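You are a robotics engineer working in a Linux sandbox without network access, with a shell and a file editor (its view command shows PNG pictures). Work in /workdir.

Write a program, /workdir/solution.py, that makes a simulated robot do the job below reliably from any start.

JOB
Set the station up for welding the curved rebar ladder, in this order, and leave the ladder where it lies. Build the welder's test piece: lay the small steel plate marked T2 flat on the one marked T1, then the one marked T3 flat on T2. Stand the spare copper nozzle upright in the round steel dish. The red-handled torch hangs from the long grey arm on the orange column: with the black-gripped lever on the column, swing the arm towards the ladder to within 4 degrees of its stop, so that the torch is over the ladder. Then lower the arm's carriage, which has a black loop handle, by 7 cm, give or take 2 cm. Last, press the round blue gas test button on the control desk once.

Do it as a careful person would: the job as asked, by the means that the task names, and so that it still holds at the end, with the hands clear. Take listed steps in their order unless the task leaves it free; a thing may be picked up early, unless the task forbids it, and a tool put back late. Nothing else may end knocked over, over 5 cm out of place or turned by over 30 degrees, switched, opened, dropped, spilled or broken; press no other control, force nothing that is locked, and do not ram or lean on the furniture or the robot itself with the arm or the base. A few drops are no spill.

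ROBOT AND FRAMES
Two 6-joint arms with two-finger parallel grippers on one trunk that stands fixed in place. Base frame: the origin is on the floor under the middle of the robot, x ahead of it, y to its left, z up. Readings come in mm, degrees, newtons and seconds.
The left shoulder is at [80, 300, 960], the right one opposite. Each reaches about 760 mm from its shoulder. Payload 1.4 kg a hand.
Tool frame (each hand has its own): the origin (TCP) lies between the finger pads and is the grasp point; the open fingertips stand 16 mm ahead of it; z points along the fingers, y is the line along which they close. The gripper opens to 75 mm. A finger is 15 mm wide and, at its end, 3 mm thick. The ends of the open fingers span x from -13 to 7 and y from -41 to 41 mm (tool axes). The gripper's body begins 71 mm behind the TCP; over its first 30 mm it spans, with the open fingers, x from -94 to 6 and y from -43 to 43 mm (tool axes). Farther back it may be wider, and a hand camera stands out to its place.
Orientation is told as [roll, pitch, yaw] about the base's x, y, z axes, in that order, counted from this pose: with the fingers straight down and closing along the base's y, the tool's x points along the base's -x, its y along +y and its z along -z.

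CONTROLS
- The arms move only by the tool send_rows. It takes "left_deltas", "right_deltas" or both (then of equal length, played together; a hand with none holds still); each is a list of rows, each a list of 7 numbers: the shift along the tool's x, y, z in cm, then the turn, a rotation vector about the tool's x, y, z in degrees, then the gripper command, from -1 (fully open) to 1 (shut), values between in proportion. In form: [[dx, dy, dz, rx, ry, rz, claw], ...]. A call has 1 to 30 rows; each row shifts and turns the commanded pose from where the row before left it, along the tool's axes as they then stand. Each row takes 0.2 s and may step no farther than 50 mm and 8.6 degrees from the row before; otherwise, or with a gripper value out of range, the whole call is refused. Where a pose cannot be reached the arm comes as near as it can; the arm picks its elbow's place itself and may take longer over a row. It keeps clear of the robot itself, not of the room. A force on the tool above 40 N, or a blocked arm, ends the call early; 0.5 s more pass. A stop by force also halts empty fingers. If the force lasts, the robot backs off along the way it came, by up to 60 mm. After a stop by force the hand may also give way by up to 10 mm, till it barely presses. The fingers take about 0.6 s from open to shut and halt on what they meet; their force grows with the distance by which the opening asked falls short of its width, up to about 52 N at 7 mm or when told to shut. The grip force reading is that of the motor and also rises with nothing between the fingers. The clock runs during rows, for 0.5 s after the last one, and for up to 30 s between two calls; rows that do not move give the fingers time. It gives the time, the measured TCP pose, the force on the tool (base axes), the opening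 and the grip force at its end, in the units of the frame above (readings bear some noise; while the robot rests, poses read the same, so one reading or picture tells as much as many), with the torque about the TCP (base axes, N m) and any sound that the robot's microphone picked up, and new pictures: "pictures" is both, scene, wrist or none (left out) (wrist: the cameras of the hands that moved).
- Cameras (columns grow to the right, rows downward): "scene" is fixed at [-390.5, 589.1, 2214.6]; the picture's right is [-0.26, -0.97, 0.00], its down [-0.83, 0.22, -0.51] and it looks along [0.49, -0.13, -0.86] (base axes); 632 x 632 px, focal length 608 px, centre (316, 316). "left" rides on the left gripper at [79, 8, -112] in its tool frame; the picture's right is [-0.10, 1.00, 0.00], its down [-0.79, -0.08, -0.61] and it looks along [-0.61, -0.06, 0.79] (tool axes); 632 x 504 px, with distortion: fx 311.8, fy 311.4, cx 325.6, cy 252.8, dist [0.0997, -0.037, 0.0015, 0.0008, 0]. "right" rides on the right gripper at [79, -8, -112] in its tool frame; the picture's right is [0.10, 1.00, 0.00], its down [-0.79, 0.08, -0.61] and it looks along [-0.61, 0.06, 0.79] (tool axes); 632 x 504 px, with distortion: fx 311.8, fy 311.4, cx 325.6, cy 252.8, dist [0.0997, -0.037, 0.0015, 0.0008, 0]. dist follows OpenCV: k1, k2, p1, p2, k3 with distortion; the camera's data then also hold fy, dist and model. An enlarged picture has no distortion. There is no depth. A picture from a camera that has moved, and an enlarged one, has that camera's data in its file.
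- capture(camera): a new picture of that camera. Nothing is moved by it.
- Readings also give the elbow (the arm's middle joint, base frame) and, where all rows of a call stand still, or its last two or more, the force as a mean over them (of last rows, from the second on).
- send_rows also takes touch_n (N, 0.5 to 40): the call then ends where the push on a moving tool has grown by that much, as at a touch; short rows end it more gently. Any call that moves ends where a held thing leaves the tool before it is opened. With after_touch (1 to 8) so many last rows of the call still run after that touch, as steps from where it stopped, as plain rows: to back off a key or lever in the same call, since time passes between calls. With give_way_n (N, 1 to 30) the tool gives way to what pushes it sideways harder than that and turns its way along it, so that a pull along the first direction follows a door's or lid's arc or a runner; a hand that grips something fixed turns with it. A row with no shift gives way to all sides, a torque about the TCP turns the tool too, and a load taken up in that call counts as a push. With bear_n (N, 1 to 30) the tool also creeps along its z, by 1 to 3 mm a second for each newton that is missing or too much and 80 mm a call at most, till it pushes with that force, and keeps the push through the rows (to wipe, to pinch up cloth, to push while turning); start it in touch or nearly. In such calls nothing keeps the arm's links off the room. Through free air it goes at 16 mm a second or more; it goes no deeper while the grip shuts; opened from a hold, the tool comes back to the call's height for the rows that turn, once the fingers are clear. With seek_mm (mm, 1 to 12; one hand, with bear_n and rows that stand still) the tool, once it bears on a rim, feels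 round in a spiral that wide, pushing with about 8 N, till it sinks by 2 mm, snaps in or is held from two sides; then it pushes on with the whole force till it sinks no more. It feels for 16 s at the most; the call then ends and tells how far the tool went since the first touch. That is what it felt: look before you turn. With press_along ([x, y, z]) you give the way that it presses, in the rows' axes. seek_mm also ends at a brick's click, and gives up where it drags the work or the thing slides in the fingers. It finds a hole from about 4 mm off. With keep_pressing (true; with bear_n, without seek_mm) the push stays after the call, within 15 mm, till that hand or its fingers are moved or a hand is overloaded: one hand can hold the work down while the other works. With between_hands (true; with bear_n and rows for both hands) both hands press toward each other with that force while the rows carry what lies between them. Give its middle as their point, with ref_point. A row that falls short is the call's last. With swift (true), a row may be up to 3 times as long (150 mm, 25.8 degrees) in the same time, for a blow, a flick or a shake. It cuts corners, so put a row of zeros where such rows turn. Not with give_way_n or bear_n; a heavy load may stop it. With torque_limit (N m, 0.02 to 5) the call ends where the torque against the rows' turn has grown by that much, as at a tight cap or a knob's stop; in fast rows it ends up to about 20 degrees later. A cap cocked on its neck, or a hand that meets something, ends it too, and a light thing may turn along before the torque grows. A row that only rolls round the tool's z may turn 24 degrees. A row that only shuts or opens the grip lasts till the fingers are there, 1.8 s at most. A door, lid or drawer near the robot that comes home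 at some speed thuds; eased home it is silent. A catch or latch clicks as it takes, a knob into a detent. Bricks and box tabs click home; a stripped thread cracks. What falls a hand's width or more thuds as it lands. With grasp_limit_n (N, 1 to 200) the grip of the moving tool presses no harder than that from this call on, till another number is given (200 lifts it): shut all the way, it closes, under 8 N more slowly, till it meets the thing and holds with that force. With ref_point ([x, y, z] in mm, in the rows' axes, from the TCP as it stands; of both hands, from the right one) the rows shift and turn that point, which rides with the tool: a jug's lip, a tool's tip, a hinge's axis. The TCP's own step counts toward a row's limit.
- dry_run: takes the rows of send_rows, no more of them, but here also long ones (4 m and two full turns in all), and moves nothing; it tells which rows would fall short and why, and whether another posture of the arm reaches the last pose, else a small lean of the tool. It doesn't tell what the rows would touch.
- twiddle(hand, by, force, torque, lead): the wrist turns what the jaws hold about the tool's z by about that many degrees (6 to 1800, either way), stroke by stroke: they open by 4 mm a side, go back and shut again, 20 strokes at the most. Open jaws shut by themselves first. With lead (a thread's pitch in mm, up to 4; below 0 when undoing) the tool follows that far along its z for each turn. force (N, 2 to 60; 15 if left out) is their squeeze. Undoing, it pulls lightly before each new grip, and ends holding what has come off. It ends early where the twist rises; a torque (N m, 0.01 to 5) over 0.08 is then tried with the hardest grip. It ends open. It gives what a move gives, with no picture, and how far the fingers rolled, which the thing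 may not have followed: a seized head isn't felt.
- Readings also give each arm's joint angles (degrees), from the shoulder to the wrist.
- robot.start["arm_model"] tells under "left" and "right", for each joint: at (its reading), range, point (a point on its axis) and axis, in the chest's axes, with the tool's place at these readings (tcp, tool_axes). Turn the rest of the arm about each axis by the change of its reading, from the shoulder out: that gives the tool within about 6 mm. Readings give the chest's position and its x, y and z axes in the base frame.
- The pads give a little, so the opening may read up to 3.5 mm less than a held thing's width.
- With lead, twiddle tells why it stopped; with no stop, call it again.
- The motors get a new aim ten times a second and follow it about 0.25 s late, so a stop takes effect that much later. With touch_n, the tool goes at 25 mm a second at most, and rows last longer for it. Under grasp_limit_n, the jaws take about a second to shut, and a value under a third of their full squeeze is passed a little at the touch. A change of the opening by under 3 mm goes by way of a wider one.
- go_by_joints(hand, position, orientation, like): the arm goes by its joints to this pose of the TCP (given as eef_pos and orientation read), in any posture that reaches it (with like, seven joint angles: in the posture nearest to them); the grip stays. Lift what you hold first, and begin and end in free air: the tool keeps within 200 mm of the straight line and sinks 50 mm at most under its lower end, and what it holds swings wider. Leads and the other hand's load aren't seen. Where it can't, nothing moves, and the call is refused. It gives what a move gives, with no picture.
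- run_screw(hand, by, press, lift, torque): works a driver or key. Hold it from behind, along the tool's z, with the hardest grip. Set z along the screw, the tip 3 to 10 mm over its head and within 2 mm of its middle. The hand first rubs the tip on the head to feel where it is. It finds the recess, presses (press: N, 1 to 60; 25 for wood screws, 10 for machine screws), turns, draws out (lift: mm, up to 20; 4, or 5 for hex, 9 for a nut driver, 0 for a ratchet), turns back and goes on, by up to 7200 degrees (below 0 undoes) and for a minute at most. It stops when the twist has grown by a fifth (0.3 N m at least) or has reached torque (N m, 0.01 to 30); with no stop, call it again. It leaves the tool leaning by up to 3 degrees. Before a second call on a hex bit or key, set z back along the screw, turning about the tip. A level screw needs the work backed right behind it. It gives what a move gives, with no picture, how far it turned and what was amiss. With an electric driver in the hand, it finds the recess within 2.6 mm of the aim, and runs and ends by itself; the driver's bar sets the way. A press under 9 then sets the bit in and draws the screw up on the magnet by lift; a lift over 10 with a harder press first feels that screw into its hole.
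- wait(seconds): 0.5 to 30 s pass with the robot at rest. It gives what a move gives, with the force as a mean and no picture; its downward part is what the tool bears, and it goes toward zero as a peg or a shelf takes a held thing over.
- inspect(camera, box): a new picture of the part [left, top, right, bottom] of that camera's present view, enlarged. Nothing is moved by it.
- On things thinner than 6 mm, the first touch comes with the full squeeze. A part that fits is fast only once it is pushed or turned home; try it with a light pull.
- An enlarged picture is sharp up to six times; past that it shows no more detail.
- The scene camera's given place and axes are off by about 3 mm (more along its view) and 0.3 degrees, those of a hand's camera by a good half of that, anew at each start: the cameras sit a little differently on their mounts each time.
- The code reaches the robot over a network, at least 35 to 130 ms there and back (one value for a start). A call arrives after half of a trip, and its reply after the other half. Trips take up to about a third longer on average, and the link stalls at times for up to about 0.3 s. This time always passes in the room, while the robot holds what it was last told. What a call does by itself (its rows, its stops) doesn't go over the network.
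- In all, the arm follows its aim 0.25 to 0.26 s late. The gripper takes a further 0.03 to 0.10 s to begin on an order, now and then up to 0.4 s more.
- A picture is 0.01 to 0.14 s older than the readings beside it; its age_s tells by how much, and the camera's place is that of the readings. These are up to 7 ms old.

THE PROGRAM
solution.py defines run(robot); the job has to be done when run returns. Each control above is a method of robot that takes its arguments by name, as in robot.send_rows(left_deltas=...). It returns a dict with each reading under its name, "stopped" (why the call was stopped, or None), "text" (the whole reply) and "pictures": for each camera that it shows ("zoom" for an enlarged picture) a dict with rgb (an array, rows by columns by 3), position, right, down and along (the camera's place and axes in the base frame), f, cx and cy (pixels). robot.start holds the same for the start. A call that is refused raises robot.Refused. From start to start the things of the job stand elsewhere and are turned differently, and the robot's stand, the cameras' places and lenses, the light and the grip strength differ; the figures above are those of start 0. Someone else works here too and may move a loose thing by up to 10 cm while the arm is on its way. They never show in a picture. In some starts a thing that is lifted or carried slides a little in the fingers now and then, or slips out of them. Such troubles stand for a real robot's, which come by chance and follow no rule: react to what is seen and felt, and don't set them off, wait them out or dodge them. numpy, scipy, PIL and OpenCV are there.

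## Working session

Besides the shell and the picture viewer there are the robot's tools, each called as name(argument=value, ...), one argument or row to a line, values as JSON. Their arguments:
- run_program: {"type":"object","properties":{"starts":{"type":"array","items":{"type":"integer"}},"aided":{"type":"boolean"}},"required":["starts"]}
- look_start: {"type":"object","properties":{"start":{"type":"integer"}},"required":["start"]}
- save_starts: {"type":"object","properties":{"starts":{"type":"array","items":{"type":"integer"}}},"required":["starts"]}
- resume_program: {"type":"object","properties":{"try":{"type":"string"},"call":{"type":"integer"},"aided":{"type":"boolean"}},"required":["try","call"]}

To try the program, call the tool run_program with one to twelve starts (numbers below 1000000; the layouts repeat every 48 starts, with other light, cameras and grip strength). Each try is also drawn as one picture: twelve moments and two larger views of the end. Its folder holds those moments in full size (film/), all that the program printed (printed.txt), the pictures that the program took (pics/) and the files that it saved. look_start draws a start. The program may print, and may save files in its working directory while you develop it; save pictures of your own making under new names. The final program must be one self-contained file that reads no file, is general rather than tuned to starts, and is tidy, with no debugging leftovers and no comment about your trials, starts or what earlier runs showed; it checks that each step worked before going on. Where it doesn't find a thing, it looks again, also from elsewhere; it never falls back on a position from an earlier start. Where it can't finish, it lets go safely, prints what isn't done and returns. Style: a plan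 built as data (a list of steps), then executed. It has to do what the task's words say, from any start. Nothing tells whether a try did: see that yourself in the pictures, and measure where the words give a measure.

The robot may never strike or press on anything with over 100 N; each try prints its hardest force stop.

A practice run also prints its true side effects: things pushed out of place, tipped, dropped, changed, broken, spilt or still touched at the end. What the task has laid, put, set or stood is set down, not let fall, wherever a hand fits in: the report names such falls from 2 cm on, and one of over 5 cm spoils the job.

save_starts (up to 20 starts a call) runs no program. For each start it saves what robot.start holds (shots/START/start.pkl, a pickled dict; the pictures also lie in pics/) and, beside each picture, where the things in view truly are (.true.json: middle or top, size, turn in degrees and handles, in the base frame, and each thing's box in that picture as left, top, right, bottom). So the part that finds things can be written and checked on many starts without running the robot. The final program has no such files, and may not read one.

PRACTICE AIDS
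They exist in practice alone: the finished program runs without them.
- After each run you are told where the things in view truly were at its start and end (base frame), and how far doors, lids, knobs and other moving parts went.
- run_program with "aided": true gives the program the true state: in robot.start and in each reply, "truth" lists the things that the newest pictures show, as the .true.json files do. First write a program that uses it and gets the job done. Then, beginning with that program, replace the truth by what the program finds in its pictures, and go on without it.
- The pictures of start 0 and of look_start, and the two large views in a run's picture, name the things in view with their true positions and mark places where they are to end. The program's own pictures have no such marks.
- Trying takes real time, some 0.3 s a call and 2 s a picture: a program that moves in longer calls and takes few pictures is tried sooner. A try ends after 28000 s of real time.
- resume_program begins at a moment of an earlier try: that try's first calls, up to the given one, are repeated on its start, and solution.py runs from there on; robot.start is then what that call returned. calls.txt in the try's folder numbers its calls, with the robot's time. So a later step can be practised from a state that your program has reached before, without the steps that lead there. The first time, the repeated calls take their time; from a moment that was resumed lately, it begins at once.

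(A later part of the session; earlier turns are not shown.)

```bash
cd /workdir && cat src/f_cell.py src/g_planning.py
```

```text
# ---------------------------------------------------------------- the robot at the station

PLATES = ('T1', 'T2', 'T3')
Load = namedtuple('Load', 'arm name held opening')
Pointing = namedtuple('Pointing', 'pose yaw lean roll distance')
THINGS = PLATES + ('nozzle', 'dish')
TILES = [(x, right + 230 * k, TABLE_Z) for x, right in ((160, -1340), (410, -1450)) for k in range(5)]
DESK_TILES = [(x, -200, DESK_Z) for x in (-250, -530)]


def solid_of(name, pose):
    if name == 'dish':
        return [block(name, pose @ turn('z', yaw), (61, -19, 0), (72, 19, DISH_HEIGHT)) for yaw in range(0, 360, 30)] + \
            [block('table', pose, (-48, -48, 0), (48, 48, DISH_FLOOR))]
    corners = NOZZLE if name == 'nozzle' else PLATE_CORNERS
    return [block(name, pose, corners.min(0), corners.max(0))]


def pointing_at(arm, point, leans, rolls=(0,), distances=(0,)):
    """Hand poses whose fingers point at the point; yaw counts from straight out."""
    outward = point[:2] - place_of(arm.base)[:2]
    yaw, lean, roll, distance = grid((-60, -40, -20, 0, 20, 40, 60), leans, rolls, distances)
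    heading = np.degrees(np.arctan2(outward[1], outward[0])) + yaw
    poses = shift(*point) @ turn('z', heading) @ turn('y', 180 - lean) @ flat(0, 0, -distance, roll)
    return Pointing(poses, yaw, lean, roll, distance)


class Cell:
    """What is known of the station and the things on it, and how the arms look and move there."""

    def __init__(self, robot):
        self.robot, self.arms = robot, [Arm(robot, 'left'), Arm(robot, 'right')]
        self.scene = View(robot.start['pictures']['scene'])
        self.station = self.table = self.desk = None
        self.places, self.hints, self.parked = {}, [], set()
        self.unseen, self.handled, self.dropped = set(), set(), set()
        self.load = self.boom = self.handle_start = None
        self.handle_unseen = self.pressed = False

    def under(self, name, pose):
        """The plates that would bear the thing in this pose."""
        return [other for other, place in self.places.items() if other in PLATES and other != name
                and place[2, 3] < pose[2, 3] - 5 and (abs(place_of(inverse(place) @ pose)[:2]) < PLATE[:2] / 2 + 4).all()]

    def floor_under(self, name, pose):
        return max((self.level_of(other) + PLATE[2] for other in self.under(name, pose)), default=TABLE_Z)

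    def level_of(self, name):
        return TABLE_Z + PLATE[2] * round((self.places[name][2, 3] - TABLE_Z) / PLATE[2])

    def rests_on(self, name, base):
        """Whether the thing was last seen, or last put, upright and well within the base."""
        if name not in self.places or base not in self.places:
            return False
        on_base = inverse(self.places[base]) @ self.places[name]
        floor, leeway = (DISH_FLOOR, DISH_FLOOR_RADIUS - NOZZLE_RADIUS) if base == 'dish' else (PLATE[2], PLATE[:2] * 0.3)
        return abs(on_base[2, 3] - floor) < 4 and length(on_base[:2, 3] / leeway) < 1 and on_base[2, 2] > 0.99

    def on_top_of(self, name):
        return [other for other in PLATES if other in self.places and name in self.under(other, self.places[other])]

    def load_points(self, arm, slide=0):
        """Points that outline what the hand holds, in the tool frame; the nozzle may yet slide down this far."""
        if not self.load or self.load.arm is not arm:
            return np.zeros((0, 3))
        if self.load.name in PLATES:
            return apply(self.load.held, PLATE_BODY)
        points = apply(self.load.held, NOZZLE[::2])
        return np.r_[points, points - slide * arm.true_pose()[2, :3]]

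    # ---- moving

    def surroundings(self, arm, without=(), load=(), alone=False, boom=None):
        """What the arm has to keep clear of; `alone` leaves the other arm out."""
        boom = boom or self.boom
        booms = [boom] if boom else zip(*grid(np.linspace(*SWING_RANGE, 3), HANDLE_RANGE))
        solids = fixed_solids(self.station) + [solid for boom in booms for solid in boom_solids(self.station, *boom)]
        solids += [solid for name, pose in self.places.items() for solid in solid_of(name, pose)]
        for other in self.arms:
            if other is not arm and not alone:
                centres, radii = other.spheres(other.joints, other.opening)
                solids += [block('arm', shift(*c), [-r] * 3, [r] * 3, r) for c, r in zip(centres, radii + 15) if r > 25]
        return Surroundings(arm, [solid for solid in solids if solid.name not in without], load)

    def go(self, arm, goal):
        """Take the arm to these joint angles through free air."""
        load = self.load_points(arm, slide=25)
        around = self.surroundings(arm, [self.load.name] if len(load) else (), load)
        way = around.route(goal, 25 if arm.calibrated else 60)
        self.parked.discard(arm)
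        arm.send(way, 45)
        lag = to_vector(inverse(arm.aimed_pose()) @ arm.true_pose())
        if length(lag[:3]) > 45 or length(lag[3:]) > 10:
            arm.restart()
            raise Trouble(f'the {arm.side} arm fell short of its aim')

    def park(self, arm):
        """Fold the arm where it is clear of everything and hides least from the scene camera."""
        if arm in self.parked:
            return
        points = apply(self.station, np.column_stack(grid(np.arange(60, 460, 60), np.arange(-1420, -500, 60), 900)))
        q = np.array([np.r_[azimuth, posture] for azimuth in range(-120, 21, 10) for posture in FOLDED])
        centres, radii = arm.spheres(q, arm.opening)
        sights = (points - self.scene.eye) / length(points - self.scene.eye)[:, None]
        offsets = centres[:, radii > 25] - self.scene.eye
        aside = length(offsets)[..., None] ** 2 - (offsets @ sights.T) ** 2
        hidden = (aside < (radii[radii > 25, None] + 30) ** 2).any(1).mean(1)
        cramped = np.maximum(90 - self.surroundings(arm, without=['robot']).clearance(q), 0)
        self.go(arm, q[np.argmin(400 * hidden + cramped + abs(q[:, 0] + 40) / 15)])
        self.parked.add(arm)

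    # ---- looking

    def enlarged(self, centre, reach):
        """The scene camera's enlarged picture of a place, or None if it lies out of its view."""
        pixel, half = self.scene.project([centre])[0], reach / self.scene.grain(centre)
        size = self.scene.rgb.shape[0]
        if (pixel < -half / 2).any() or (pixel > size + half / 2).any():
            return None
        corner = np.clip(pixel - half, 0, size - 2 * half)
        box = [int(value) for value in np.r_[corner, corner + 2 * half]]
        return View(self.robot.inspect(camera='scene', box=box)['pictures']['zoom'])

    def view(self, arm):
        """A picture from the hand's camera, located by the marks on the table or on the desk."""
        view = arm.view()
        bare = self.beside_load(arm, view)
        view.located = self.table.locate(arm, bare) or self.desk.locate(arm, bare)
        view.pose = bare.pose
        return view

    def beside_load(self, arm, view):
        points = apply(arm.true_pose(), self.load_points(arm))
        return view.without([points] if len(points) else [], 6)

    def views_of(self, arm, point, slant=42, near=140):
        """Pictures of a place from the hand's camera, each from another side, seen about `slant` off the vertical."""
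        aims = pointing_at(arm, point, range(5, 120, 10), (-100, -65, 0, 65, 100), range(90, 420, 30))
        sights = place_of(aims.pose @ arm.mount) - point
        slants = np.degrees(np.arccos(sights[:, 2] / length(sights)))
        self.make_room_for(arm)
        for side, more_slant, farther in ((0, 0, 0), (40, 10, 50), (-40, -10, 90)):
            cost = (abs(aims.distance - near - farther) + 4 * abs(slants - slant - more_slant)
                    + 1.5 * abs(aims.yaw - side) + abs(aims.roll) / 2)
            q = arm.joints_for(aims.pose[np.argsort(cost)])
            q = q[arm.slack(q) > 5][:600]
            usable = q[self.surroundings(arm).clearance(q) > (35 if arm.calibrated else 70)] if len(q) else q
            if len(usable):
                self.go(arm, usable[0])
                yield self.view(arm)

    def sightings(self, view, names, centre, reach):
        """Fits of the named things that the view shows on the table near the centre."""
        found = self.spot_plates(view, names, centre, reach) if set(names) & set(PLATES) else {}
        if 'dish' in names:
            found['dish'] = find_dish(view, centre, reach)
        if 'nozzle' in names:
            found['nozzle'] = self.spot_nozzle(view, centre, reach)
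        return {name: fit for name, fit in found.items() if name in names and fit and self.on_table(fit.pose)}

    def on_table(self, pose, margin=0):
        x, y, _ = place_of(inverse(self.station) @ pose)
        right = TABLE_RIGHT + margin if x < TABLE_CORNER + margin else -np.inf
        return TABLE_FRONT + margin < x < TABLE_BACK and right < y < TABLE_LEFT - margin

    def spot_plates(self, view, names, centre, reach):
        """The plates on the table or on each other; one that has been dropped may lie propped up."""
        found = {}
        top = max((self.level_of(name) + PLATE[2] * bool(self.unseen) for name in PLATES
                   if name in self.places and apart(self.places[name], shift(*centre)) < 1.5 * reach), default=TABLE_Z)
        for z in np.arange(TABLE_Z, top + 1, PLATE[2])[:3]:
            for fit, mark in find_plates(view, centre, reach, z):
                if not mark:
                    self.hints.append(place_of(fit.pose))
                elif z == self.floor_under(mark, fit.pose):
                    found[mark] = fit
        if self.dropped & set(names):
            for fit, mark in find_plates(view, centre, reach, TABLE_Z + 8, tilted=True):
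                lowest = apply(fit.pose, PLATE_CORNERS)[:, 2].min() - TABLE_Z
                if (mark in self.dropped and not is_level(fit.pose) and abs(lowest) < 6
                        and fit.support > (found[mark].support + 0.1 if mark in found else 0.6)):
                    found[mark] = fit._replace(pose=shift(*(view.eye - place_of(fit.pose)) * lowest / (TABLE_Z - view.eye[2])) @ fit.pose)
        return found

    def spot_nozzle(self, view, centre, reach):
        """The nozzle on the table or, once it has been handled, in the dish; it may then be lying."""
        dish, handled, fits = self.places.get('dish'), 'nozzle' in self.handled, []
        searches = [(centre, reach, TABLE_Z)]
        if dish is not None and handled and apart(dish, shift(*centre)) < reach + DISH_RADIUS:
            view = view.without(dish_wall(dish, view), 3)
            searches.append((place_of(dish), 30, TABLE_Z + DISH_FLOOR))
        for (centre, reach, z), lying in itertools.product(searches, {False, handled}):
            fit = find_nozzle(view, centre, reach, z, lying)
            if fit:
                axis = apply(fit.pose, line((0, 0, 0), (0, 0, NOZZLE_HEIGHT), 5))
                out = np.array(np.inf) if dish is None else apart(shift(*axis.T), dish)
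                if out.max() < DISH_FLOOR_RADIUS + 6 if z > TABLE_Z else out.min() > DISH_FLOOR_RADIUS:
                    fits.append(fit._replace(support=fit.support - 0.05 * lying))
        return best_of(fits)

    def take_note(self, names, *looks):
        """Note the best sighting of each thing in these (view, centre, reach); returns the names seen."""
        found = [self.sightings(view, names, centre, reach) for view, centre, reach in looks]
        seen = set().union(*found)
        self.places.update({name: best_of(fits.get(name) for fits in found).pose for name in seen})
        self.unseen -= seen
        return seen

    def survey(self, names=THINGS):
        """Clear the scene camera's view and note where it shows the things."""
        for arm in self.arms:
            self.park(arm)
        looks = self.scene_looks(TILES)
        if self.table is None:
            views, desk_views = ([view for view, *_ in some] for some in (looks, self.scene_looks(DESK_TILES)))
            self.table = Surface(self.station, views, (TABLE_FRONT, TABLE_BACK), (TABLE_RIGHT, TABLE_LEFT), TABLE_Z, 0.55)
            self.desk = Surface(self.station, desk_views, DESK_X, DESK_Y, DESK_Z, 0)
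        return self.take_note(names, *looks)

    def scene_looks(self, tiles):
        views = [(self.enlarged(centre, 230), centre, 150) for centre in apply(self.station, tiles)]
        return [look for look in views if look[0]]

    def leads(self, name):
        """Places worth a close look for the thing, the likeliest first."""
        if name in self.places:
            yield place_of(self.places[name])
        if name in self.survey([name]):
            yield place_of(self.places[name])
        self.places.pop(name, None)
        known = [place_of(pose) for pose in self.places.values()]
        for hint in list(self.hints) * (name in PLATES):
            if all(length(hint - place) > 40 for place in known):
                known.append(hint)
                yield hint
        yield from apply(self.station, TILES)

    def find(self, name, arm=None):
        """Place the thing by a close look with a hand's camera; returns the arm that saw it."""
        if self.on_top_of(name):
            self.unseen.discard(name)
            return arm
        for point in self.leads(name):
            looker = self.arm_near(point, arm)
            for view in itertools.islice(self.views_of(looker, point), 2):
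                if name in self.take_note([name], (view, point, 150)):
                    return looker
        raise Trouble(f'{name} is nowhere to be seen')

    def arm_near(self, point, favourite=None):
        return min(self.arms, key=lambda arm: length(point - place_of(arm.base)) - 250 * (arm is favourite))

    def make_room_for(self, arm):
        for other in self.arms:
            if other is not arm:
                self.park(other)

    def find_station(self):
        """Recognise the station; failing that, fold the arms out of the way and look with all cameras."""
        self.station = find_station([self.scene])
        for posture in FOLDED:
            if self.station is None:
                for arm in self.arms:
                    arm.send(line(arm.aim, np.r_[arm.aim[0], posture], 9)[1:], 30)
                self.scene = View(self.robot.capture(camera='scene')['pictures']['scene'])
                self.station = find_station([self.scene] + [arm.view() for arm in self.arms])
        if self.station is None:
            raise Trouble('the station is not recognised')


# ---------------------------------------------------------------- choosing how to move a thing

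Grips = namedtuple('Grips', 'tool opening cost')
Move = namedtuple('Move', 'cost arm turned tool opening spot')
Push = namedtuple('Push', 'cost arm first last')
TIP_GAP, PUSH_RUN_UP, PLATE_GYRATION = 1.5, 16.0, 35.0


def plate_grips():
    """Ways to pinch a plate by its sides or by its ends: the tool in the plate's frame."""
    opening, lean, back = grid((56, 66, FULL_OPENING), (-25, -10, 5, 20, 28, 35, 40, 44, 48, 51, 53.5, 57, 62, 68),
                               (0, 7, 14, 20, 25))
    by_ends = opening > PLATE[0]
    keep = ~by_ends | (back < 20)
    ahead = np.interp(lean, (-25, 0, 45, 68), (-9, -6, 2, 9))
    tool = turn('z', 90 * by_ends) @ shift(ahead - back, 0, TIP_GAP) @ tool_pose(0, lean)
    cost = abs(lean - 20) / 10 + np.maximum(lean - 51, 0) / 3 + back ** 2 / 50 + 6 * by_ends + 2 * (opening < 60)
    return Grips(tool[keep], opening[keep], cost[keep])


def nozzle_grips():
    """Ways to pinch the nozzle: from above as it stands, and across as it lies."""
    lean, height = grid((-20, 0, 15, 30, 40, 48, 55, 60, 65, 70), (27, 38, 48))
    above = Grips(shift(np.interp(lean, (-20, 0, 50, 70), (-10, -7, 4, 9)), 0, height) @ tool_pose(0, lean),
                  np.full(len(lean), 60), abs(lean - 30) / 10 + (height - 27) ** 2 / 50)
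    lean, height = grid((-110, -90, -70, -55, -40, 65, 70, 78, 90, 105, 120, 140), (36, 47))
    across = Grips(shift(z=height) @ turn('y', 180 - lean) @ shift(z=7) @ inverse(SHUT_TIP),
                   np.full(len(lean), 42), 10 + height / 10)
    return Grips(*map(np.concatenate, zip(above, across)))


def hovering(name, tool, laden):
    """Where the hand waits before it closes in on this pose, or after it leaves it."""
    up, back = [(26, 16), (26, 6), (30, 45), (45, 12)][2 * (name == 'nozzle') + laden]
    return shift(z=up) @ tool @ shift(z=-back)


def effort(cell, arm, name, poses, grips):
    """The cost of holding the thing at each pose (rows) by each grip (columns); infinite where it cannot be done."""
    tools = poses[:, None] @ grips.tool
    q = arm.joints_for(np.stack([tools, hovering(name, tools, False), hovering(name, tools, True)], 2))
    slack = arm.slack(q).min(-1)
    around = cell.surroundings(arm, without=[name], alone=True)
    touching = ['table'] + cell.under(name, poses[0])
    cost = np.maximum(11 - slack, 0) / 2 + abs(q[..., 0, 4] - 90) / 20
    clear = np.zeros(slack.shape)
    for opening in np.unique(grips.opening):
        some = (slack > 1) & (grips.opening == opening)
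        if some.any():
            clear[some] = around.clearance(q[some][:, :2], opening, touching).min(-1)
    return np.where(clear > 3, cost + np.maximum(14 - clear, 0) / 2, np.inf)


def goals_on(cell, base):
    """Poses in which a thing may be set on the base, and how far each is from the best."""
    pose = cell.places[base]
    if base == 'dish':
        radius, heading, yaw = grid((0, 15, 30), range(0, 360, 45), range(0, 360, 10))
        keep = (radius > 0) | (heading == 0)
        goals = shift(*place_of(pose)) @ turn('z', heading) @ flat(radius, 0, DISH_FLOOR, yaw - heading)
        return goals[keep], radius[keep] ** 2 / 100
    x, y, yaw = np.array([(x, y, yaw) for x, y in ((0, 0), (6, 0), (-6, 0), (0, 5), (0, -5))
                          for yaw in range(0, 360, 10)]).T
    return pose @ flat(x, y, PLATE[2], yaw), abs(wrap(yaw, 180)) ** 0.5 + np.hypot(x, y)


def free_spots(cell, name):
    """Places on the bare table where the thing may be put down for a while."""
    x, y = grid(np.arange(TABLE_FRONT + 38, 400, 20), np.arange(TABLE_RIGHT + 60, TABLE_LEFT - 60, 20))
    points = apply(cell.station, np.c_[x, y, np.full(len(x), TABLE_Z)])
    solids = cell.surroundings(None, without=[name, 'table'], alone=True).solids
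    room = np.min([gap(solid, points + (0, 0, 5)) for solid in solids], 0)
    for other in set(cell.places) - {name}:
        room = np.minimum(room, apart(shift(*points.T), cell.places[other]) - (170 if other in cell.unseen else 0))
    return shift(*points[(room > 58) & (cell.table.bare_around(x, y) > 48)].T)


def goals_aside(cell, name, near, attitude=np.eye(4)):
    """Poses on free spots near a pose, and how far out of the way each is."""
    spots = free_spots(cell, name)
    remote = apart(spots, near) / 25 + np.min([apart(spots, arm.base) for arm in cell.arms], 0) / 25
    chosen = np.argsort(remote)[:60:3]
    goals = spots[chosen, None] @ turn('z', np.arange(0, 360, 15)) @ attitude
    return goals.reshape(-1, 4, 4), np.repeat(remote[chosen] - remote.min(initial=np.inf), 24)


def plan_move(cell, name, goals, flaws):
    """The next move that brings the thing to one of the goals, or first to a free spot; None if there is none."""
    pose, grips = cell.places[name], nozzle_grips() if name == 'nozzle' else plate_grips()
    alike = pose @ turn('z', np.arange(0, 360, 10 if name == 'nozzle' else 180))
    taking, turned, laying, moves = {}, {}, {}, []

    def move(cost, arm, k, spot):
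        return Move(cost, arm, inverse(pose) @ turned[arm][k], grips.tool[k], grips.opening[k], spot)

    for arm in cell.arms if len(goals) else ():
        costs = grips.cost + effort(cell, arm, name, alike, grips)
        taking[arm], turned[arm] = costs.min(0), alike[costs.argmin(0)]
        laying[arm] = (flaws[:, None] + effort(cell, arm, name, goals, grips)).min(0)
        moves.append(move((taking[arm] + laying[arm]).min(), arm, (taking[arm] + laying[arm]).argmin(), None))
    if moves and min(move.cost for move in moves) > 28:
        spots = free_spots(cell, name)
        detours = (apart(spots, pose) + apart(spots, goals[0])) / 100
        attitudes = [np.eye(4)] + [LYING, LYING @ turn('z', 180)] * (name == 'nozzle' and not is_level(pose))
        for first, second, attitude in itertools.product(cell.arms, cell.arms, attitudes):
            if np.isinf(taking[first]).all() or np.isinf(laying[second]).all():
                continue
            far = np.maximum(apart(spots, first.base), apart(spots, second.base))
            for i in np.argsort(detours + np.maximum(far - 560, 0) / 15)[:24:3]:
                poses = spots[i] @ turn('z', np.arange(0, 360, 15)) @ attitude
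                onward = onward_effort(cell, second, name, poses, grips._replace(cost=grips.cost + laying[second]))
                costs = 20 + detours[i] + taking[first] + effort(cell, first, name, poses, grips) + onward[:, None]
                j, k = np.unravel_index(costs.argmin(), costs.shape)
                moves.append(move(costs[j, k], first, k, poses[j]))
    return min((move for move in moves if np.isfinite(move.cost)), key=lambda move: move.cost, default=None)


def onward_effort(cell, arm, name, poses, grips):
    """For poses turned all round on one spot: the least cost of taking the thing up again."""
    def least(some):
        return (grips.cost + effort(cell, arm, name, some, grips)).min(1)

    costs = least(poses)
    if not is_level(poses[0]):
        return np.minimum(costs, least(poses @ turn('z', 180)))
    return np.full(len(poses), costs.min()) if name == 'nozzle' else np.minimum(costs, np.roll(costs, len(poses) // 2))


def best_goal(cell, goals, flaws):
    """The pose for the load that suits the present hold best: a goal, at worst slightly tilted."""
    arm, name, held, opening = cell.load
    tilts = np.array([0, -4, 4, -8, 8])
    tools = inverse(held) @ pivot(tilts)
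    sunk = np.minimum(apply(tools, finger_points(1, opening))[..., 2].min(1) - TIP_GAP, 0) * (name in PLATES)
    grips = Grips(shift(z=-sunk) @ tools, np.full(len(tilts), opening), 0)
    costs = flaws[:, None] + 2 * abs(tilts) + effort(cell, arm, name, goals, grips) if len(goals) else np.inf
    if np.isinf(costs).all():
        raise Trouble(f'{name} cannot be set down as it is held')
    i, k = np.unravel_index(costs.argmin(), costs.shape)
    return goals[i] @ tools[k] @ held


def taking_effort(cell, name, poses):
    """The least cost of pinching a plate at each of these poses with either hand."""
    grips = plate_grips()
    return np.min([(grips.cost + effort(cell, arm, name, poses @ turn('z', end), grips)).min(1)
                   for arm in cell.arms for end in (0, 180)], 0)


def plate_pushes(pose):
    """Pushes against a plate's sides: their frames (x is the way), their lengths and where they leave the plate."""
    side, along, slant, way = grid((0, 90, 180, 270), (-0.7, -0.35, 0, 0.35, 0.7), (-25, 0, 25), (30, 55))
    depth, width = np.where(side % 180, PLATE[1::-1, None], PLATE[:2, None]) / 2
    frames = pose @ turn('z', side) @ flat(-depth, along * width, 0, slant)
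    x, y, _ = place_of(inverse(frames) @ pose).T
    bearing, lever = np.arctan2(y, x), np.hypot(x, y)
    swung = 2 * np.arctan(np.tan(bearing / 2) * np.exp(way * lever / (lever ** 2 + PLATE_GYRATION ** 2)))
    return frames, way, frames @ flat(way, 0, 0, np.degrees(swung - bearing)) @ inverse(frames) @ pose


def push_by(cell, arm, name, frame, way):
    """The hand's best attitude for one push, with its cost; None if there is none."""
    aims = pointing_at(arm, place_of(frame @ shift(-PUSH_RUN_UP)), (10, 25, 35, *range(43, 66, 3)), range(-90, 91, 30))
    tools = aims.pose @ inverse(SHUT_TIP)
    lowest = apply(tools, np.r_[finger_points(-1, 0), finger_points(1, 0)])[..., 2].min(1)
    firsts = shift(z=TABLE_Z + 3 - lowest) @ tools
    lasts = shift(*frame[:3, 0] * (PUSH_RUN_UP + way)) @ firsts
    q = arm.joints_for(np.array([firsts, lasts, shift(z=22) @ firsts]))
    slack = arm.slack(q).min(0)
    some = np.flatnonzero(slack > 1)
    if not len(some):
        return None
    clear = np.minimum(cell.surroundings(arm, alone=True).clearance(q[0, some], 0, ['table']),
                       cell.surroundings(arm, without=[name], alone=True).clearance(q[1, some], 0, ['table']))
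    costs = (np.maximum(10 - slack, 0) / 2 + aims.lean / 10 + abs(aims.roll) / 30)[some] + 2 * np.maximum(8 - clear, 0)
    k = costs.argmin()
    return Push(costs[k], arm, firsts[some[k]], lasts[some[k]]) if clear[k] > 0 else None


def plan_push(cell, name):
    """The push with shut fingertips that makes a plate easiest to pinch."""
    pose = cell.places[name]
    frames, ways, ends = plate_pushes(pose)
    poses, solids = np.r_[ends, [pose]], cell.surroundings(None, without=[name, 'table'], alone=True).solids
    room = np.min([gap(solid, apply(shift(z=3) @ poses, PLATE_BODY)).min(-1) for solid in solids], 0)
    remote = np.min([apart(poses, arm.base) for arm in cell.arms], 0)
    costs = np.minimum(taking_effort(cell, name, poses), 60) + remote / 3 - np.minimum(room, 40) / 2
    useful = (costs < costs[-1] - 3) & (room > min(room[-1], 15)) & [cell.on_table(end, 35) for end in poses]
    best = Push(np.inf, None, None, None)
    for i, arm in itertools.product(sorted(np.flatnonzero(useful), key=costs.__getitem__), cell.arms):
        push = push_by(cell, arm, name, frames[i], ways[i]) if costs[i] + 10 < best.cost else None
        if push and push.cost + costs[i] + ways[i] / 10 < best.cost:
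            best = push._replace(cost=push.cost + costs[i] + ways[i] / 10)
    if best.arm is None:
        raise Trouble(f'{name} is out of reach')
    return best
```

```bash
cd /workdir && cat src/h_handling.py src/i_controls.py src/j_plan.py
```

```text
# ---------------------------------------------------------------- picking and placing

def home_in(cell, arm, view, name):
    """Fit a resting thing anew to a close view; False if it does not lie about where it did.

    Its height is known, and so is its place if the view could not be located: those offsets are the hand's.
    """
    pose, sag = cell.places[name], 1.5 if view.located else 3
    if name == 'dish':
        free, spans = motions(x=8, y=8), (9, 7, 6, 6)
    elif name == 'nozzle':
        free, spans = motions(5, 5, sag, yaw=0 if is_level(pose) else 4) @ np.kron(np.eye(2), pose[:3, :3]), (7, 4, 2, 1.2)
    else:
        free, spans = motions(5, 5, sag, *[0 if is_level(pose) else 3] * 2, 4), (7, 4, 2, 1.2)
    fit = fit_outline(view, outline_for(name, pose), pose, free, spans)
    if fit.support < 0.52 or fit.shown < 0.25 or apart(fit.pose, pose) > 14:
        return False
    astray = (place_of(fit.pose) - place_of(pose)) * ((0, 0, 1) if view.located else 1)
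    arm.correct(-astray)
    cell.places[name] = shift(*-astray) @ fit.pose
    return True


def pick(cell, name, move):
    """Close the hand on the thing and lift it."""
    arm, cell.places[name] = move.arm, cell.places[name] @ move.turned
    arm.set_opening(move.opening)
    cell.go(arm, arm.joints_for(hovering(name, cell.places[name] @ move.tool, False)))
    arm.settle(3)
    cell.unseen.add(name)
    if not home_in(cell, arm, cell.view(arm), name):
        raise Trouble(f'{name} is no longer where it was')
    tool = cell.places[name] @ move.tool
    for aside in shift(y=[0, 2, -2, 4]):
        arm.glide(shift(z=13) @ tool @ aside)
        arm.settle(0.8 if move.opening > PLATE[0] else 1.5)
        if arm.lower(tool @ aside):
            break
    else:
        raise Trouble(f'the fingers do not get down around {name}')
    miss = to_vector(inverse(arm.true_pose()) @ tool) * (1, 0, 1, 0, 1, 0)
    cell.handled.add(name)
    arm.set_opening(0)
    width = 2 * NOZZLE_RADIUS if name == 'nozzle' else PLATE[int(move.opening < PLATE[0])]
    if not width - 7 < arm.opening < width + 4:
        raise Trouble(f'the fingers did not get {name}')
    cell.load = Load(arm, name, from_vector(miss) @ inverse(move.tool), move.opening)
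    cell.dropped.discard(name)
    arm.glide(shift(z=10) @ tool, hovering(name, tool, True), pace=8)
    arm.settle(4)
    check_hold(cell, arm.view())


def check_hold(cell, view):
    """See how the load sits in the fingers; between the pads it can only slide and pivot."""
    arm, name, held, _ = cell.load
    if arm.opening < 10:
        raise Trouble(f'{name} has slipped out of the fingers')
    tool = arm.true_pose()

    def outline(hand, view):
        samples = np.array((nozzle_outline if name == 'nozzle' else plate_outline)(hand @ held, view))
        return np.c_[apply(held, samples[:, :3]), samples[:, 3:6] @ held[:3, :3].T, samples[:, 6]]

    def fitted(sunk=0, pivoted=0):
        start = tool @ pivot(pivoted) @ shift(*-sunk * tool[2, :3])
        return fit_outline(view, outline, start, motions(x=2.5, y=1, z=2.5, pitch=1.5), (5, 3, 2, 1.2))

    fit = fitted()
    if name == 'nozzle':
        slides = np.arange(0, 46, 2)
        copper = copper_match(view, colour_maps(view)['copper'], shift(z=-5 - slides) @ tool @ held)
        fit = best_of([fit, fitted(slides[copper.argmax()])])
        if fit.support < 0.68:
            swung = best_of(map(fitted, *grid(slides[::5], np.arange(-30, 31, 10))))
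            fit = swung if swung.support > fit.support + 0.15 else fit
    seen = inverse(tool) @ fit.pose @ held
    moved = to_vector(inverse(held) @ seen)
    if fit.support > 0.6 and (length(moved[:3]) > 4 or length(moved[3:]) > 5):
        cell.load = cell.load._replace(held=seen)


def carry(cell, goal):
    """Bring the load to hover over its goal; returns the view from there."""
    arm, name, held, _ = cell.load
    cell.go(arm, arm.joints_for(hovering(name, goal @ inverse(held), True)))
    arm.settle(3)
    view = cell.view(arm)
    check_hold(cell, view)
    return cell.beside_load(arm, view)


def set_down(cell, goal):
    """Set the load down at its goal; False, with the load raised again, if it meets something above it."""
    arm, name, held, _ = cell.load
    tool = goal @ inverse(held)
    if arm.lower(shift(z=10) @ tool):
        let_go(cell, goal)
        return True
    arm.glide(hovering(name, tool, True), pace=8)
    return False


def let_go(cell, goal):
    """Lower the load until it rests, open the fingers and draw back."""
    arm, name, held, opening = cell.load
    tool = goal @ inverse(held)
    for depth in range(4, 30, 4):
        arm.glide(shift(z=-depth) @ tool, pace=4)
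        if arm.true_pose()[2, 3] > tool[2, 3] - depth + 4:
            break
    arm.relax()
    cell.places[name], cell.load = goal, None
    arm.set_opening(opening)
    arm.glide(hovering(name, tool, False), pace=8)


def deliver(cell, base):
    """Set the load down on the base, wherever that is seen to be."""
    arm = cell.load.arm
    for _ in range(4):
        view = carry(cell, best_goal(cell, *goals_on(cell, base)))
        if home_in(cell, arm, view, base):
            goal = best_goal(cell, *goals_on(cell, base))
            off = to_vector(inverse(goal) @ arm.true_pose() @ cell.load.held)
            if length(off[:2]) < 25 and length(off[3:]) < 25 and set_down(cell, goal):
                return
        elif not cell.take_note([base], (view, place_of(cell.places[base]), 130)):
            break
    cell.unseen.add(base)
    raise Trouble(f'{cell.load.name} cannot be brought onto {base}')


def put_aside(cell, spot=None):
    """Set the load down on this spot or on a free one nearby, upright if it can be."""
    arm, name, held, _ = cell.load
    if spot is None:
        attitudes = [np.eye(4)] + [LYING, LYING @ turn('z', 180)] * (name == 'nozzle')
        goals, flaws = zip(*(goals_aside(cell, name, arm.true_pose() @ held, attitude) for attitude in attitudes))
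        spot = best_goal(cell, np.concatenate(goals), np.concatenate([flaws[0]] + [f + 100 for f in flaws[1:]]))
    carry(cell, spot)
    if not set_down(cell, spot if cell.load.held is held else best_goal(cell, spot[None], np.zeros(1))):
        raise Trouble(f'{name} meets something on its way down')


def push(cell, name):
    """Push a plate that cannot be pinched where it lies, with the shut fingertips sliding on the table."""
    cell.find(name, plan_push(cell, name).arm)
    _, arm, first, last = plan_push(cell, name)
    cell.make_room_for(arm)
    arm.set_opening(0)
    cell.go(arm, arm.joints_for(shift(z=22) @ first))
    arm.settle(2)
    cell.unseen.add(name)
    arm.glide(shift(z=-6) @ first, shift(z=-6) @ last, pace=6)
    arm.relax()
    arm.glide(shift(z=30) @ arm.true_pose())
    arm.set_opening(FULL_OPENING)


def put_on(cell, name, base):
    """Make one move that brings the thing onto the base, or nearer to it, and look at the outcome."""
    def plan():
        for above in cell.on_top_of(name)[-1:]:
            return above, None, plan_move(cell, above, *goals_aside(cell, above, cell.places[above]))
        move = plan_move(cell, name, *goals_on(cell, base))
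        if move is None and not is_level(cell.places[name]):
            return name, None, plan_move(cell, name, *goals_aside(cell, name, cell.places[name]))
        return name, base, move

    def due():
        return not cell.rests_on(name, base) and all(is_on(cell, *pair) for pair in resting)

    resting = [pair for pair in itertools.permutations(PLATES, 2) if pair[0] == base and is_on(cell, *pair)]
    for thing in (base, name):
        if thing not in cell.places or thing in cell.unseen:
            cell.find(thing)
    if not due():
        return
    thing, target, move = plan()
    if move:
        if target and move.spot is None:
            cell.find(target, move.arm)
        cell.find(thing, move.arm)
    else:
        cell.find(thing)
    if not due():
        return
    thing, target, move = plan()
    if move is None:
        if thing not in PLATES:
            raise Trouble(f'{thing} is out of reach')
        push(cell, thing)
        return
    if not move.arm.calibrated:
        cell.find(thing, move.arm)
    cell.make_room_for(move.arm)
    pick(cell, thing, move)
    if target and move.spot is None:
        deliver(cell, target)
    else:
        put_aside(cell, move.spot)
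    cell.find(thing, move.arm)


def is_on(cell, name, base):
    return name not in cell.unseen and cell.rests_on(name, base)


# ---------------------------------------------------------------- the lever, the carriage and the button

BAR_APPROACH, SWING_LEEWAY = 55.0, 3.0


def lever_frame(station, boom):
    """The middle of the lever's grip, x along it."""
    return boom_frame(station, boom.swing, LEVER_Z) @ flat(0, -np.mean(LEVER_GRIP), 0, -90)


def handle_frame(station, boom):
    """The middle of the loop handle's bar, x along it."""
    return boom_frame(station, boom.swing, boom.handle_z) @ shift(y=-HANDLE_OUT)


def dark_bar(view, frames, half, radius):
    """For each frame: how clearly a dark bar lies along its x, from 0 to 1."""
    axis = apply(frames, line((-half, 0, 0), (half, 0, 0), 9))
    aside = np.cross(frames[:, None, :3, 0], axis - view.eye)
    aside /= length(aside)[..., None]
    image = np.log(balanced(view).max(2) + 0.1)
    left, inner_left, inner_right, right = (view.sample(image, axis + aside * radius * part)
                                            for part in (-1.45, -0.6, 0.6, 1.45))
    contrast = sum(np.tanh(step / 0.5) for step in (left - inner_left, right - inner_right)) / 2
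    return (contrast * view.sees(axis) * (inner_left + inner_right < 2 * np.log(0.6))).mean(-1)


def peak_of(values, scores):
    """The value in the middle of the scores' peak, or None if there is no clear one."""
    best = scores.argmax()
    parts, _ = ndimage.label(scores > 0.8 * scores[best])
    if scores[best] < 0.5 or parts.max() > 1:
        return None
    return np.average(values, weights=parts * (scores - 0.8 * scores[best]))


def read_swing(station, view):
    swings = np.arange(SWING_RANGE[0] - 6, SWING_RANGE[1] + 6, 0.25)
    return peak_of(swings, dark_bar(view, lever_frame(station, Boom(swings, 0)), 36, LEVER_RADIUS))


def read_handle(station, view, swing):
    heights = np.arange(HANDLE_RANGE[0] - 20, HANDLE_RANGE[1] + 20)
    return peak_of(heights, dark_bar(view, handle_frame(station, Boom(swing, heights)), 50, HANDLE_RADIUS))


def plan_bar_grip(cell, arm, name, frame_at, booms):
    """The best grip (tool in the bar's frame) for taking a bar through these states."""
    spin, tilt, flip, along = grid(range(0, 360, 15), range(-75, 76, 15), (0, 180), (-25, 0, 25))
    grips = shift(along) @ turn('x', spin) @ turn('y', tilt) @ turn('z', flip) @ shift(z=4)
    frames = np.array([frame_at(cell.station, boom) for boom in booms])
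    slack = arm.slack(arm.joints_for(frames[:, None] @ grips)).min(0)
    keep = slack > 2
    if not keep.any():
        raise Trouble(f'the {name} is out of reach')
    grips, clear = grips[keep], 40
    for frame, boom in ((frames[0], booms[0]), (frames[-1], booms[-1])):
        around = cell.surroundings(arm, alone=True, boom=boom)
        q = arm.joints_for(frame @ grips @ shift(z=[0, -25, -BAR_APPROACH])[:, None])
        clear = np.minimum(clear, around.clearance(q, FULL_OPENING, touching=[name]).min(0))
    pull = place_of(inverse(frames[0]) @ frames[1])
    by_friction = 1 - abs(grips[:, :3, 1] @ pull) / length(pull)
    cost = 10 * by_friction + abs(tilt[keep]) / 6 + abs(along[keep]) / 8 - clear - np.minimum(slack[keep], 12)
    if clear.max() < 8:
        raise Trouble(f'there is no room for the hand at the {name}')
    return grips[np.where(clear >= 8, cost, np.inf).argmin()]


def first_reading(read, views, what):
    for view in views:
        value = read(view)
        if value is not None:
            return value
    raise Trouble(f'{what} is nowhere to be seen')


def arm_for_controls(cell):
    """The arm on the column's side, with open fingers and freshly located on the desk."""
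    arm = cell.arm_near(place_of(cell.station))
    arm.set_opening(FULL_OPENING)
    for point in apply(cell.station, DESK_TILES[::-1]):
        for _ in cell.views_of(arm, point, 30, 200):
            if arm.calibrated:
                break
    return arm


def see_boom(cell, arm):
    """The torch arm's swing and height as the hand's camera sees them."""
    station = cell.station
    lever = place_of(lever_frame(station, cell.boom or Boom(np.mean(SWING_RANGE), 0)))
    swing = first_reading(lambda view: read_swing(station, view), cell.views_of(arm, lever, 30, 180), 'the lever')
    handle = place_of(handle_frame(station, Boom(swing, np.mean(HANDLE_RANGE))))
    height = first_reading(lambda view: read_handle(station, view, swing), cell.views_of(arm, handle, 100, 180), 'the handle')
    return Boom(swing, height)


def grip_bar(cell, arm, name, frame_at, booms, radius):
    """Close the hand on a bar that is to go through these states; returns the tool in the bar's frame."""
    grip = plan_bar_grip(cell, arm, name, frame_at, booms)
    tool = frame_at(cell.station, booms[0]) @ grip
    cell.go(arm, arm.joints_for(tool @ shift(z=-BAR_APPROACH)))
    arm.settle(4)
    arm.glide(tool)
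    arm.settle(3)
    arm.set_opening(0)
    if abs(arm.opening - 2 * radius) > 7:
        raise Trouble(f'the fingers did not get the {name}')
    arm.relax()
    return grip


def leave_bar(arm):
    arm.relax()
    arm.set_opening(FULL_OPENING)
    arm.glide(arm.true_pose() @ shift(z=-BAR_APPROACH))


def swing_boom(cell):
    """Lead the lever until it rests lightly against its stop."""
    arm, station = arm_for_controls(cell), cell.station
    start = cell.boom = see_boom(cell, arm)
    booms = [start._replace(swing=swing) for swing in np.linspace(start.swing, -8, 5)]
    grip = grip_bar(cell, arm, 'lever', lever_frame, booms, LEVER_RADIUS)
    cell.boom, aim, felt = None, start.swing, [start.swing] * 2
    while felt[-1] > SWING_LEEWAY or felt[-3 % len(felt)] - felt[-1] > 0.7 or felt[-1] - aim < 6:
        if felt[-1] - aim > 16:
            raise Trouble('the lever does not give way')
        aim -= 3 if felt[-1] > 6 else 1.5
        arm.glide(lever_frame(station, start._replace(swing=aim)) @ grip, pace=6)
        x, y, _ = place_of(inverse(boom_frame(station, 0)) @ arm.true_pose() @ inverse(grip))
        felt.append(np.degrees(np.arctan2(x, -y)))
    cell.boom = start._replace(swing=0.0)
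    leave_bar(arm)
    seen = see_boom(cell, arm)
    cell.boom = seen._replace(swing=max((seen.swing + felt[-1]) / 2, 0))
    cell.handle_start = cell.handle_start or seen.handle_z


def is_swung(cell):
    return cell.handle_start is not None and cell.boom is not None and cell.boom.swing < SWING_LEEWAY


def lower_carriage(cell, drop):
    """Pull the carriage by its handle until it has come down by `drop`."""
    arm, station, start = cell.arm_near(place_of(cell.station)), cell.station, cell.boom
    if cell.handle_unseen:
        start = cell.boom = start._replace(handle_z=see_boom(cell, arm).handle_z)
    way = cell.handle_start - drop - start.handle_z
    booms = [start._replace(handle_z=start.handle_z + part) for part in np.linspace(0, way + 40 * np.sign(way), 5)]
    grip = grip_bar(cell, arm, 'handle', handle_frame, booms, HANDLE_RADIUS)
    top, aim, gone, cell.handle_unseen = arm.true_pose()[2, 3], 0, 0, True
    while (way - gone) * np.sign(way) > 0:
        if abs(aim - gone) > 150:
            raise Trouble('the carriage does not give way')
        aim += np.sign(way) * (15 if abs(way - gone) > 25 else 8)
        arm.glide(handle_frame(station, start._replace(handle_z=start.handle_z + aim)) @ grip, pace=6)
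        gone = arm.true_pose()[2, 3] - top
        cell.boom = start._replace(handle_z=start.handle_z + gone)
    leave_bar(arm)
    cell.boom = start._replace(handle_z=(cell.boom.handle_z + see_boom(cell, arm).handle_z) / 2)
    cell.handle_unseen = False


def is_lowered(cell, drop):
    return is_swung(cell) and not cell.handle_unseen and abs(cell.handle_start - drop - cell.boom.handle_z) < 12


def find_button(view, near):
    """The middle of the round blue button's top, if the view shows one near this place."""
    points = patch_of_table(near, 50, BUTTON_Z - 4, 1)
    parts, count = ndimage.label(view.sample(colour_maps(view)['blue'], points) > 0.4)
    for part in range(1, count + 1):
        blob = points[parts == part]
        middle = blob.mean(0)
        if 350 < len(blob) < 1300 and length(blob - middle).max() < 25 and length(middle - near) < 30:
            return np.r_[middle[:2], BUTTON_Z]
    return None


def press_button(cell):
    """Push the button down with shut fingers until it clicks, and let it rise."""
    near = apply(cell.station, [GAS_BUTTON])[0]
    arm = cell.arm_near(near)
    top = first_reading(lambda view: find_button(view, near), cell.views_of(arm, near, 30, 90), 'the blue button')
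    arm.set_opening(0)
    aims = pointing_at(arm, top, (0, 10, 20, 30, 40))
    tools = aims.pose @ inverse(SHUT_TIP)
    q = arm.joints_for(shift(z=[0, 50])[:, None] @ tools)
    clear, slack = cell.surroundings(arm).clearance(q).min(0), arm.slack(q).min(0)
    tool = tools[np.argmax(np.minimum(clear, 12) * 3 + np.minimum(slack, 15) - aims.lean / 4 - abs(aims.yaw) / 20)]
    cell.go(arm, arm.joints_for(shift(z=40) @ tool))
    arm.glide(shift(z=15) @ tool)
    arm.settle(1.5)
    for depth in range(-6, 40, 3):
        arm.glide(shift(z=-depth) @ tool, pace=3)
        if arm.clicked:
            cell.pressed = True
            arm.glide(shift(z=-depth - 7) @ tool, pace=3)
        if cell.pressed or arm.true_pose()[2, 3] > tool[2, 3] - depth + 25:
            break
    arm.glide(shift(z=50) @ tool)


def is_pressed(cell):
    return cell.pressed


# ---------------------------------------------------------------- the job

Step = namedtuple('Step', 'words act holds arguments')
PLAN = [
    Step('lay plate T2 on T1', put_on, is_on, ('T2', 'T1')),
    Step('lay plate T3 on T2', put_on, is_on, ('T3', 'T2')),
    Step('stand the nozzle in the dish', put_on, is_on, ('nozzle', 'dish')),
    Step('swing the torch arm to its stop', swing_boom, is_swung, ()),
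    Step('lower the carriage', lower_carriage, is_lowered, (70,)),
    Step('press the gas test button', press_button, is_pressed, ()),
]
ATTEMPTS = 12


def draw_back(cell, arm):
    """Take the hand out the way it came in, and upwards where there is room; it lets go of what it touches."""
    arm.relax()
    if arm.opening > 10:
        arm.set_opening(max(arm.opening + 20, 60))
    back = arm.true_pose() @ shift(z=-BAR_APPROACH)
    ways = np.stack(np.broadcast_arrays(shift(z=[5, 20, 30, 0]) @ arm.true_pose(), shift(z=[50, 50, 25, 0]) @ back), 1)
    clear = cell.surroundings(arm, without=cell.unseen).clearance(arm.joints_for(ways))
    if clear.min(1).max() > -20:
        arm.glide(*ways[np.minimum(clear, (5, 25)).sum(1).argmax()])
    arm.set_opening(FULL_OPENING)


def let_down(cell):
    """Set the load down just as it hangs."""
    arm, name, held, _ = cell.load
    pose = arm.true_pose() @ held
    lowest = apply(arm.true_pose(), cell.load_points(arm))[:, 2].min()
    let_go(cell, shift(z=cell.floor_under(name, pose) - lowest) @ pose)
    cell.dropped.add(name)


def recover(cell):
    """Set down what is still held and bring the hands into free air."""
    for way_out in (put_aside, put_aside, let_down):
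        if cell.load and cell.load.arm.opening > 10:
            with contextlib.suppress(Trouble):
                way_out(cell)
    if cell.load:
        arm, name, held, _ = cell.load
        pose = arm.true_pose() @ held
        cell.places[name], cell.load = flat(*place_of(pose)[:2], cell.floor_under(name, pose), yaw_of(pose)), None
        cell.dropped.add(name)
    for arm in cell.arms:
        if arm not in cell.parked:
            draw_back(cell, arm)


def open_steps(cell):
    return [step for step in PLAN if not step.holds(cell, *step.arguments)]


def execute(cell):
    """Work at the first step that does not hold until all hold or one has had its attempts."""
    attempts, troubled = dict.fromkeys(PLAN, 0), False
    while open_steps(cell) and attempts[open_steps(cell)[0]] < ATTEMPTS:
        step = open_steps(cell)[0]
        attempts[step] += 1
        try:
            if troubled:
                recover(cell)
            step.act(cell, *step.arguments)
            troubled = False
        except (Trouble, cell.robot.Refused) as trouble:
            print(f'{step.words}: {trouble}')
            troubled = True
    if troubled:
        recover(cell)


def run(robot):
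    cell = Cell(robot)
    try:
        cell.find_station()
        cell.survey()
        execute(cell)
        for arm in cell.arms:
            cell.park(arm)
    except (Trouble, robot.Refused) as trouble:
        print(trouble)
    for step in open_steps(cell):
        print('not done:', step.words)
```

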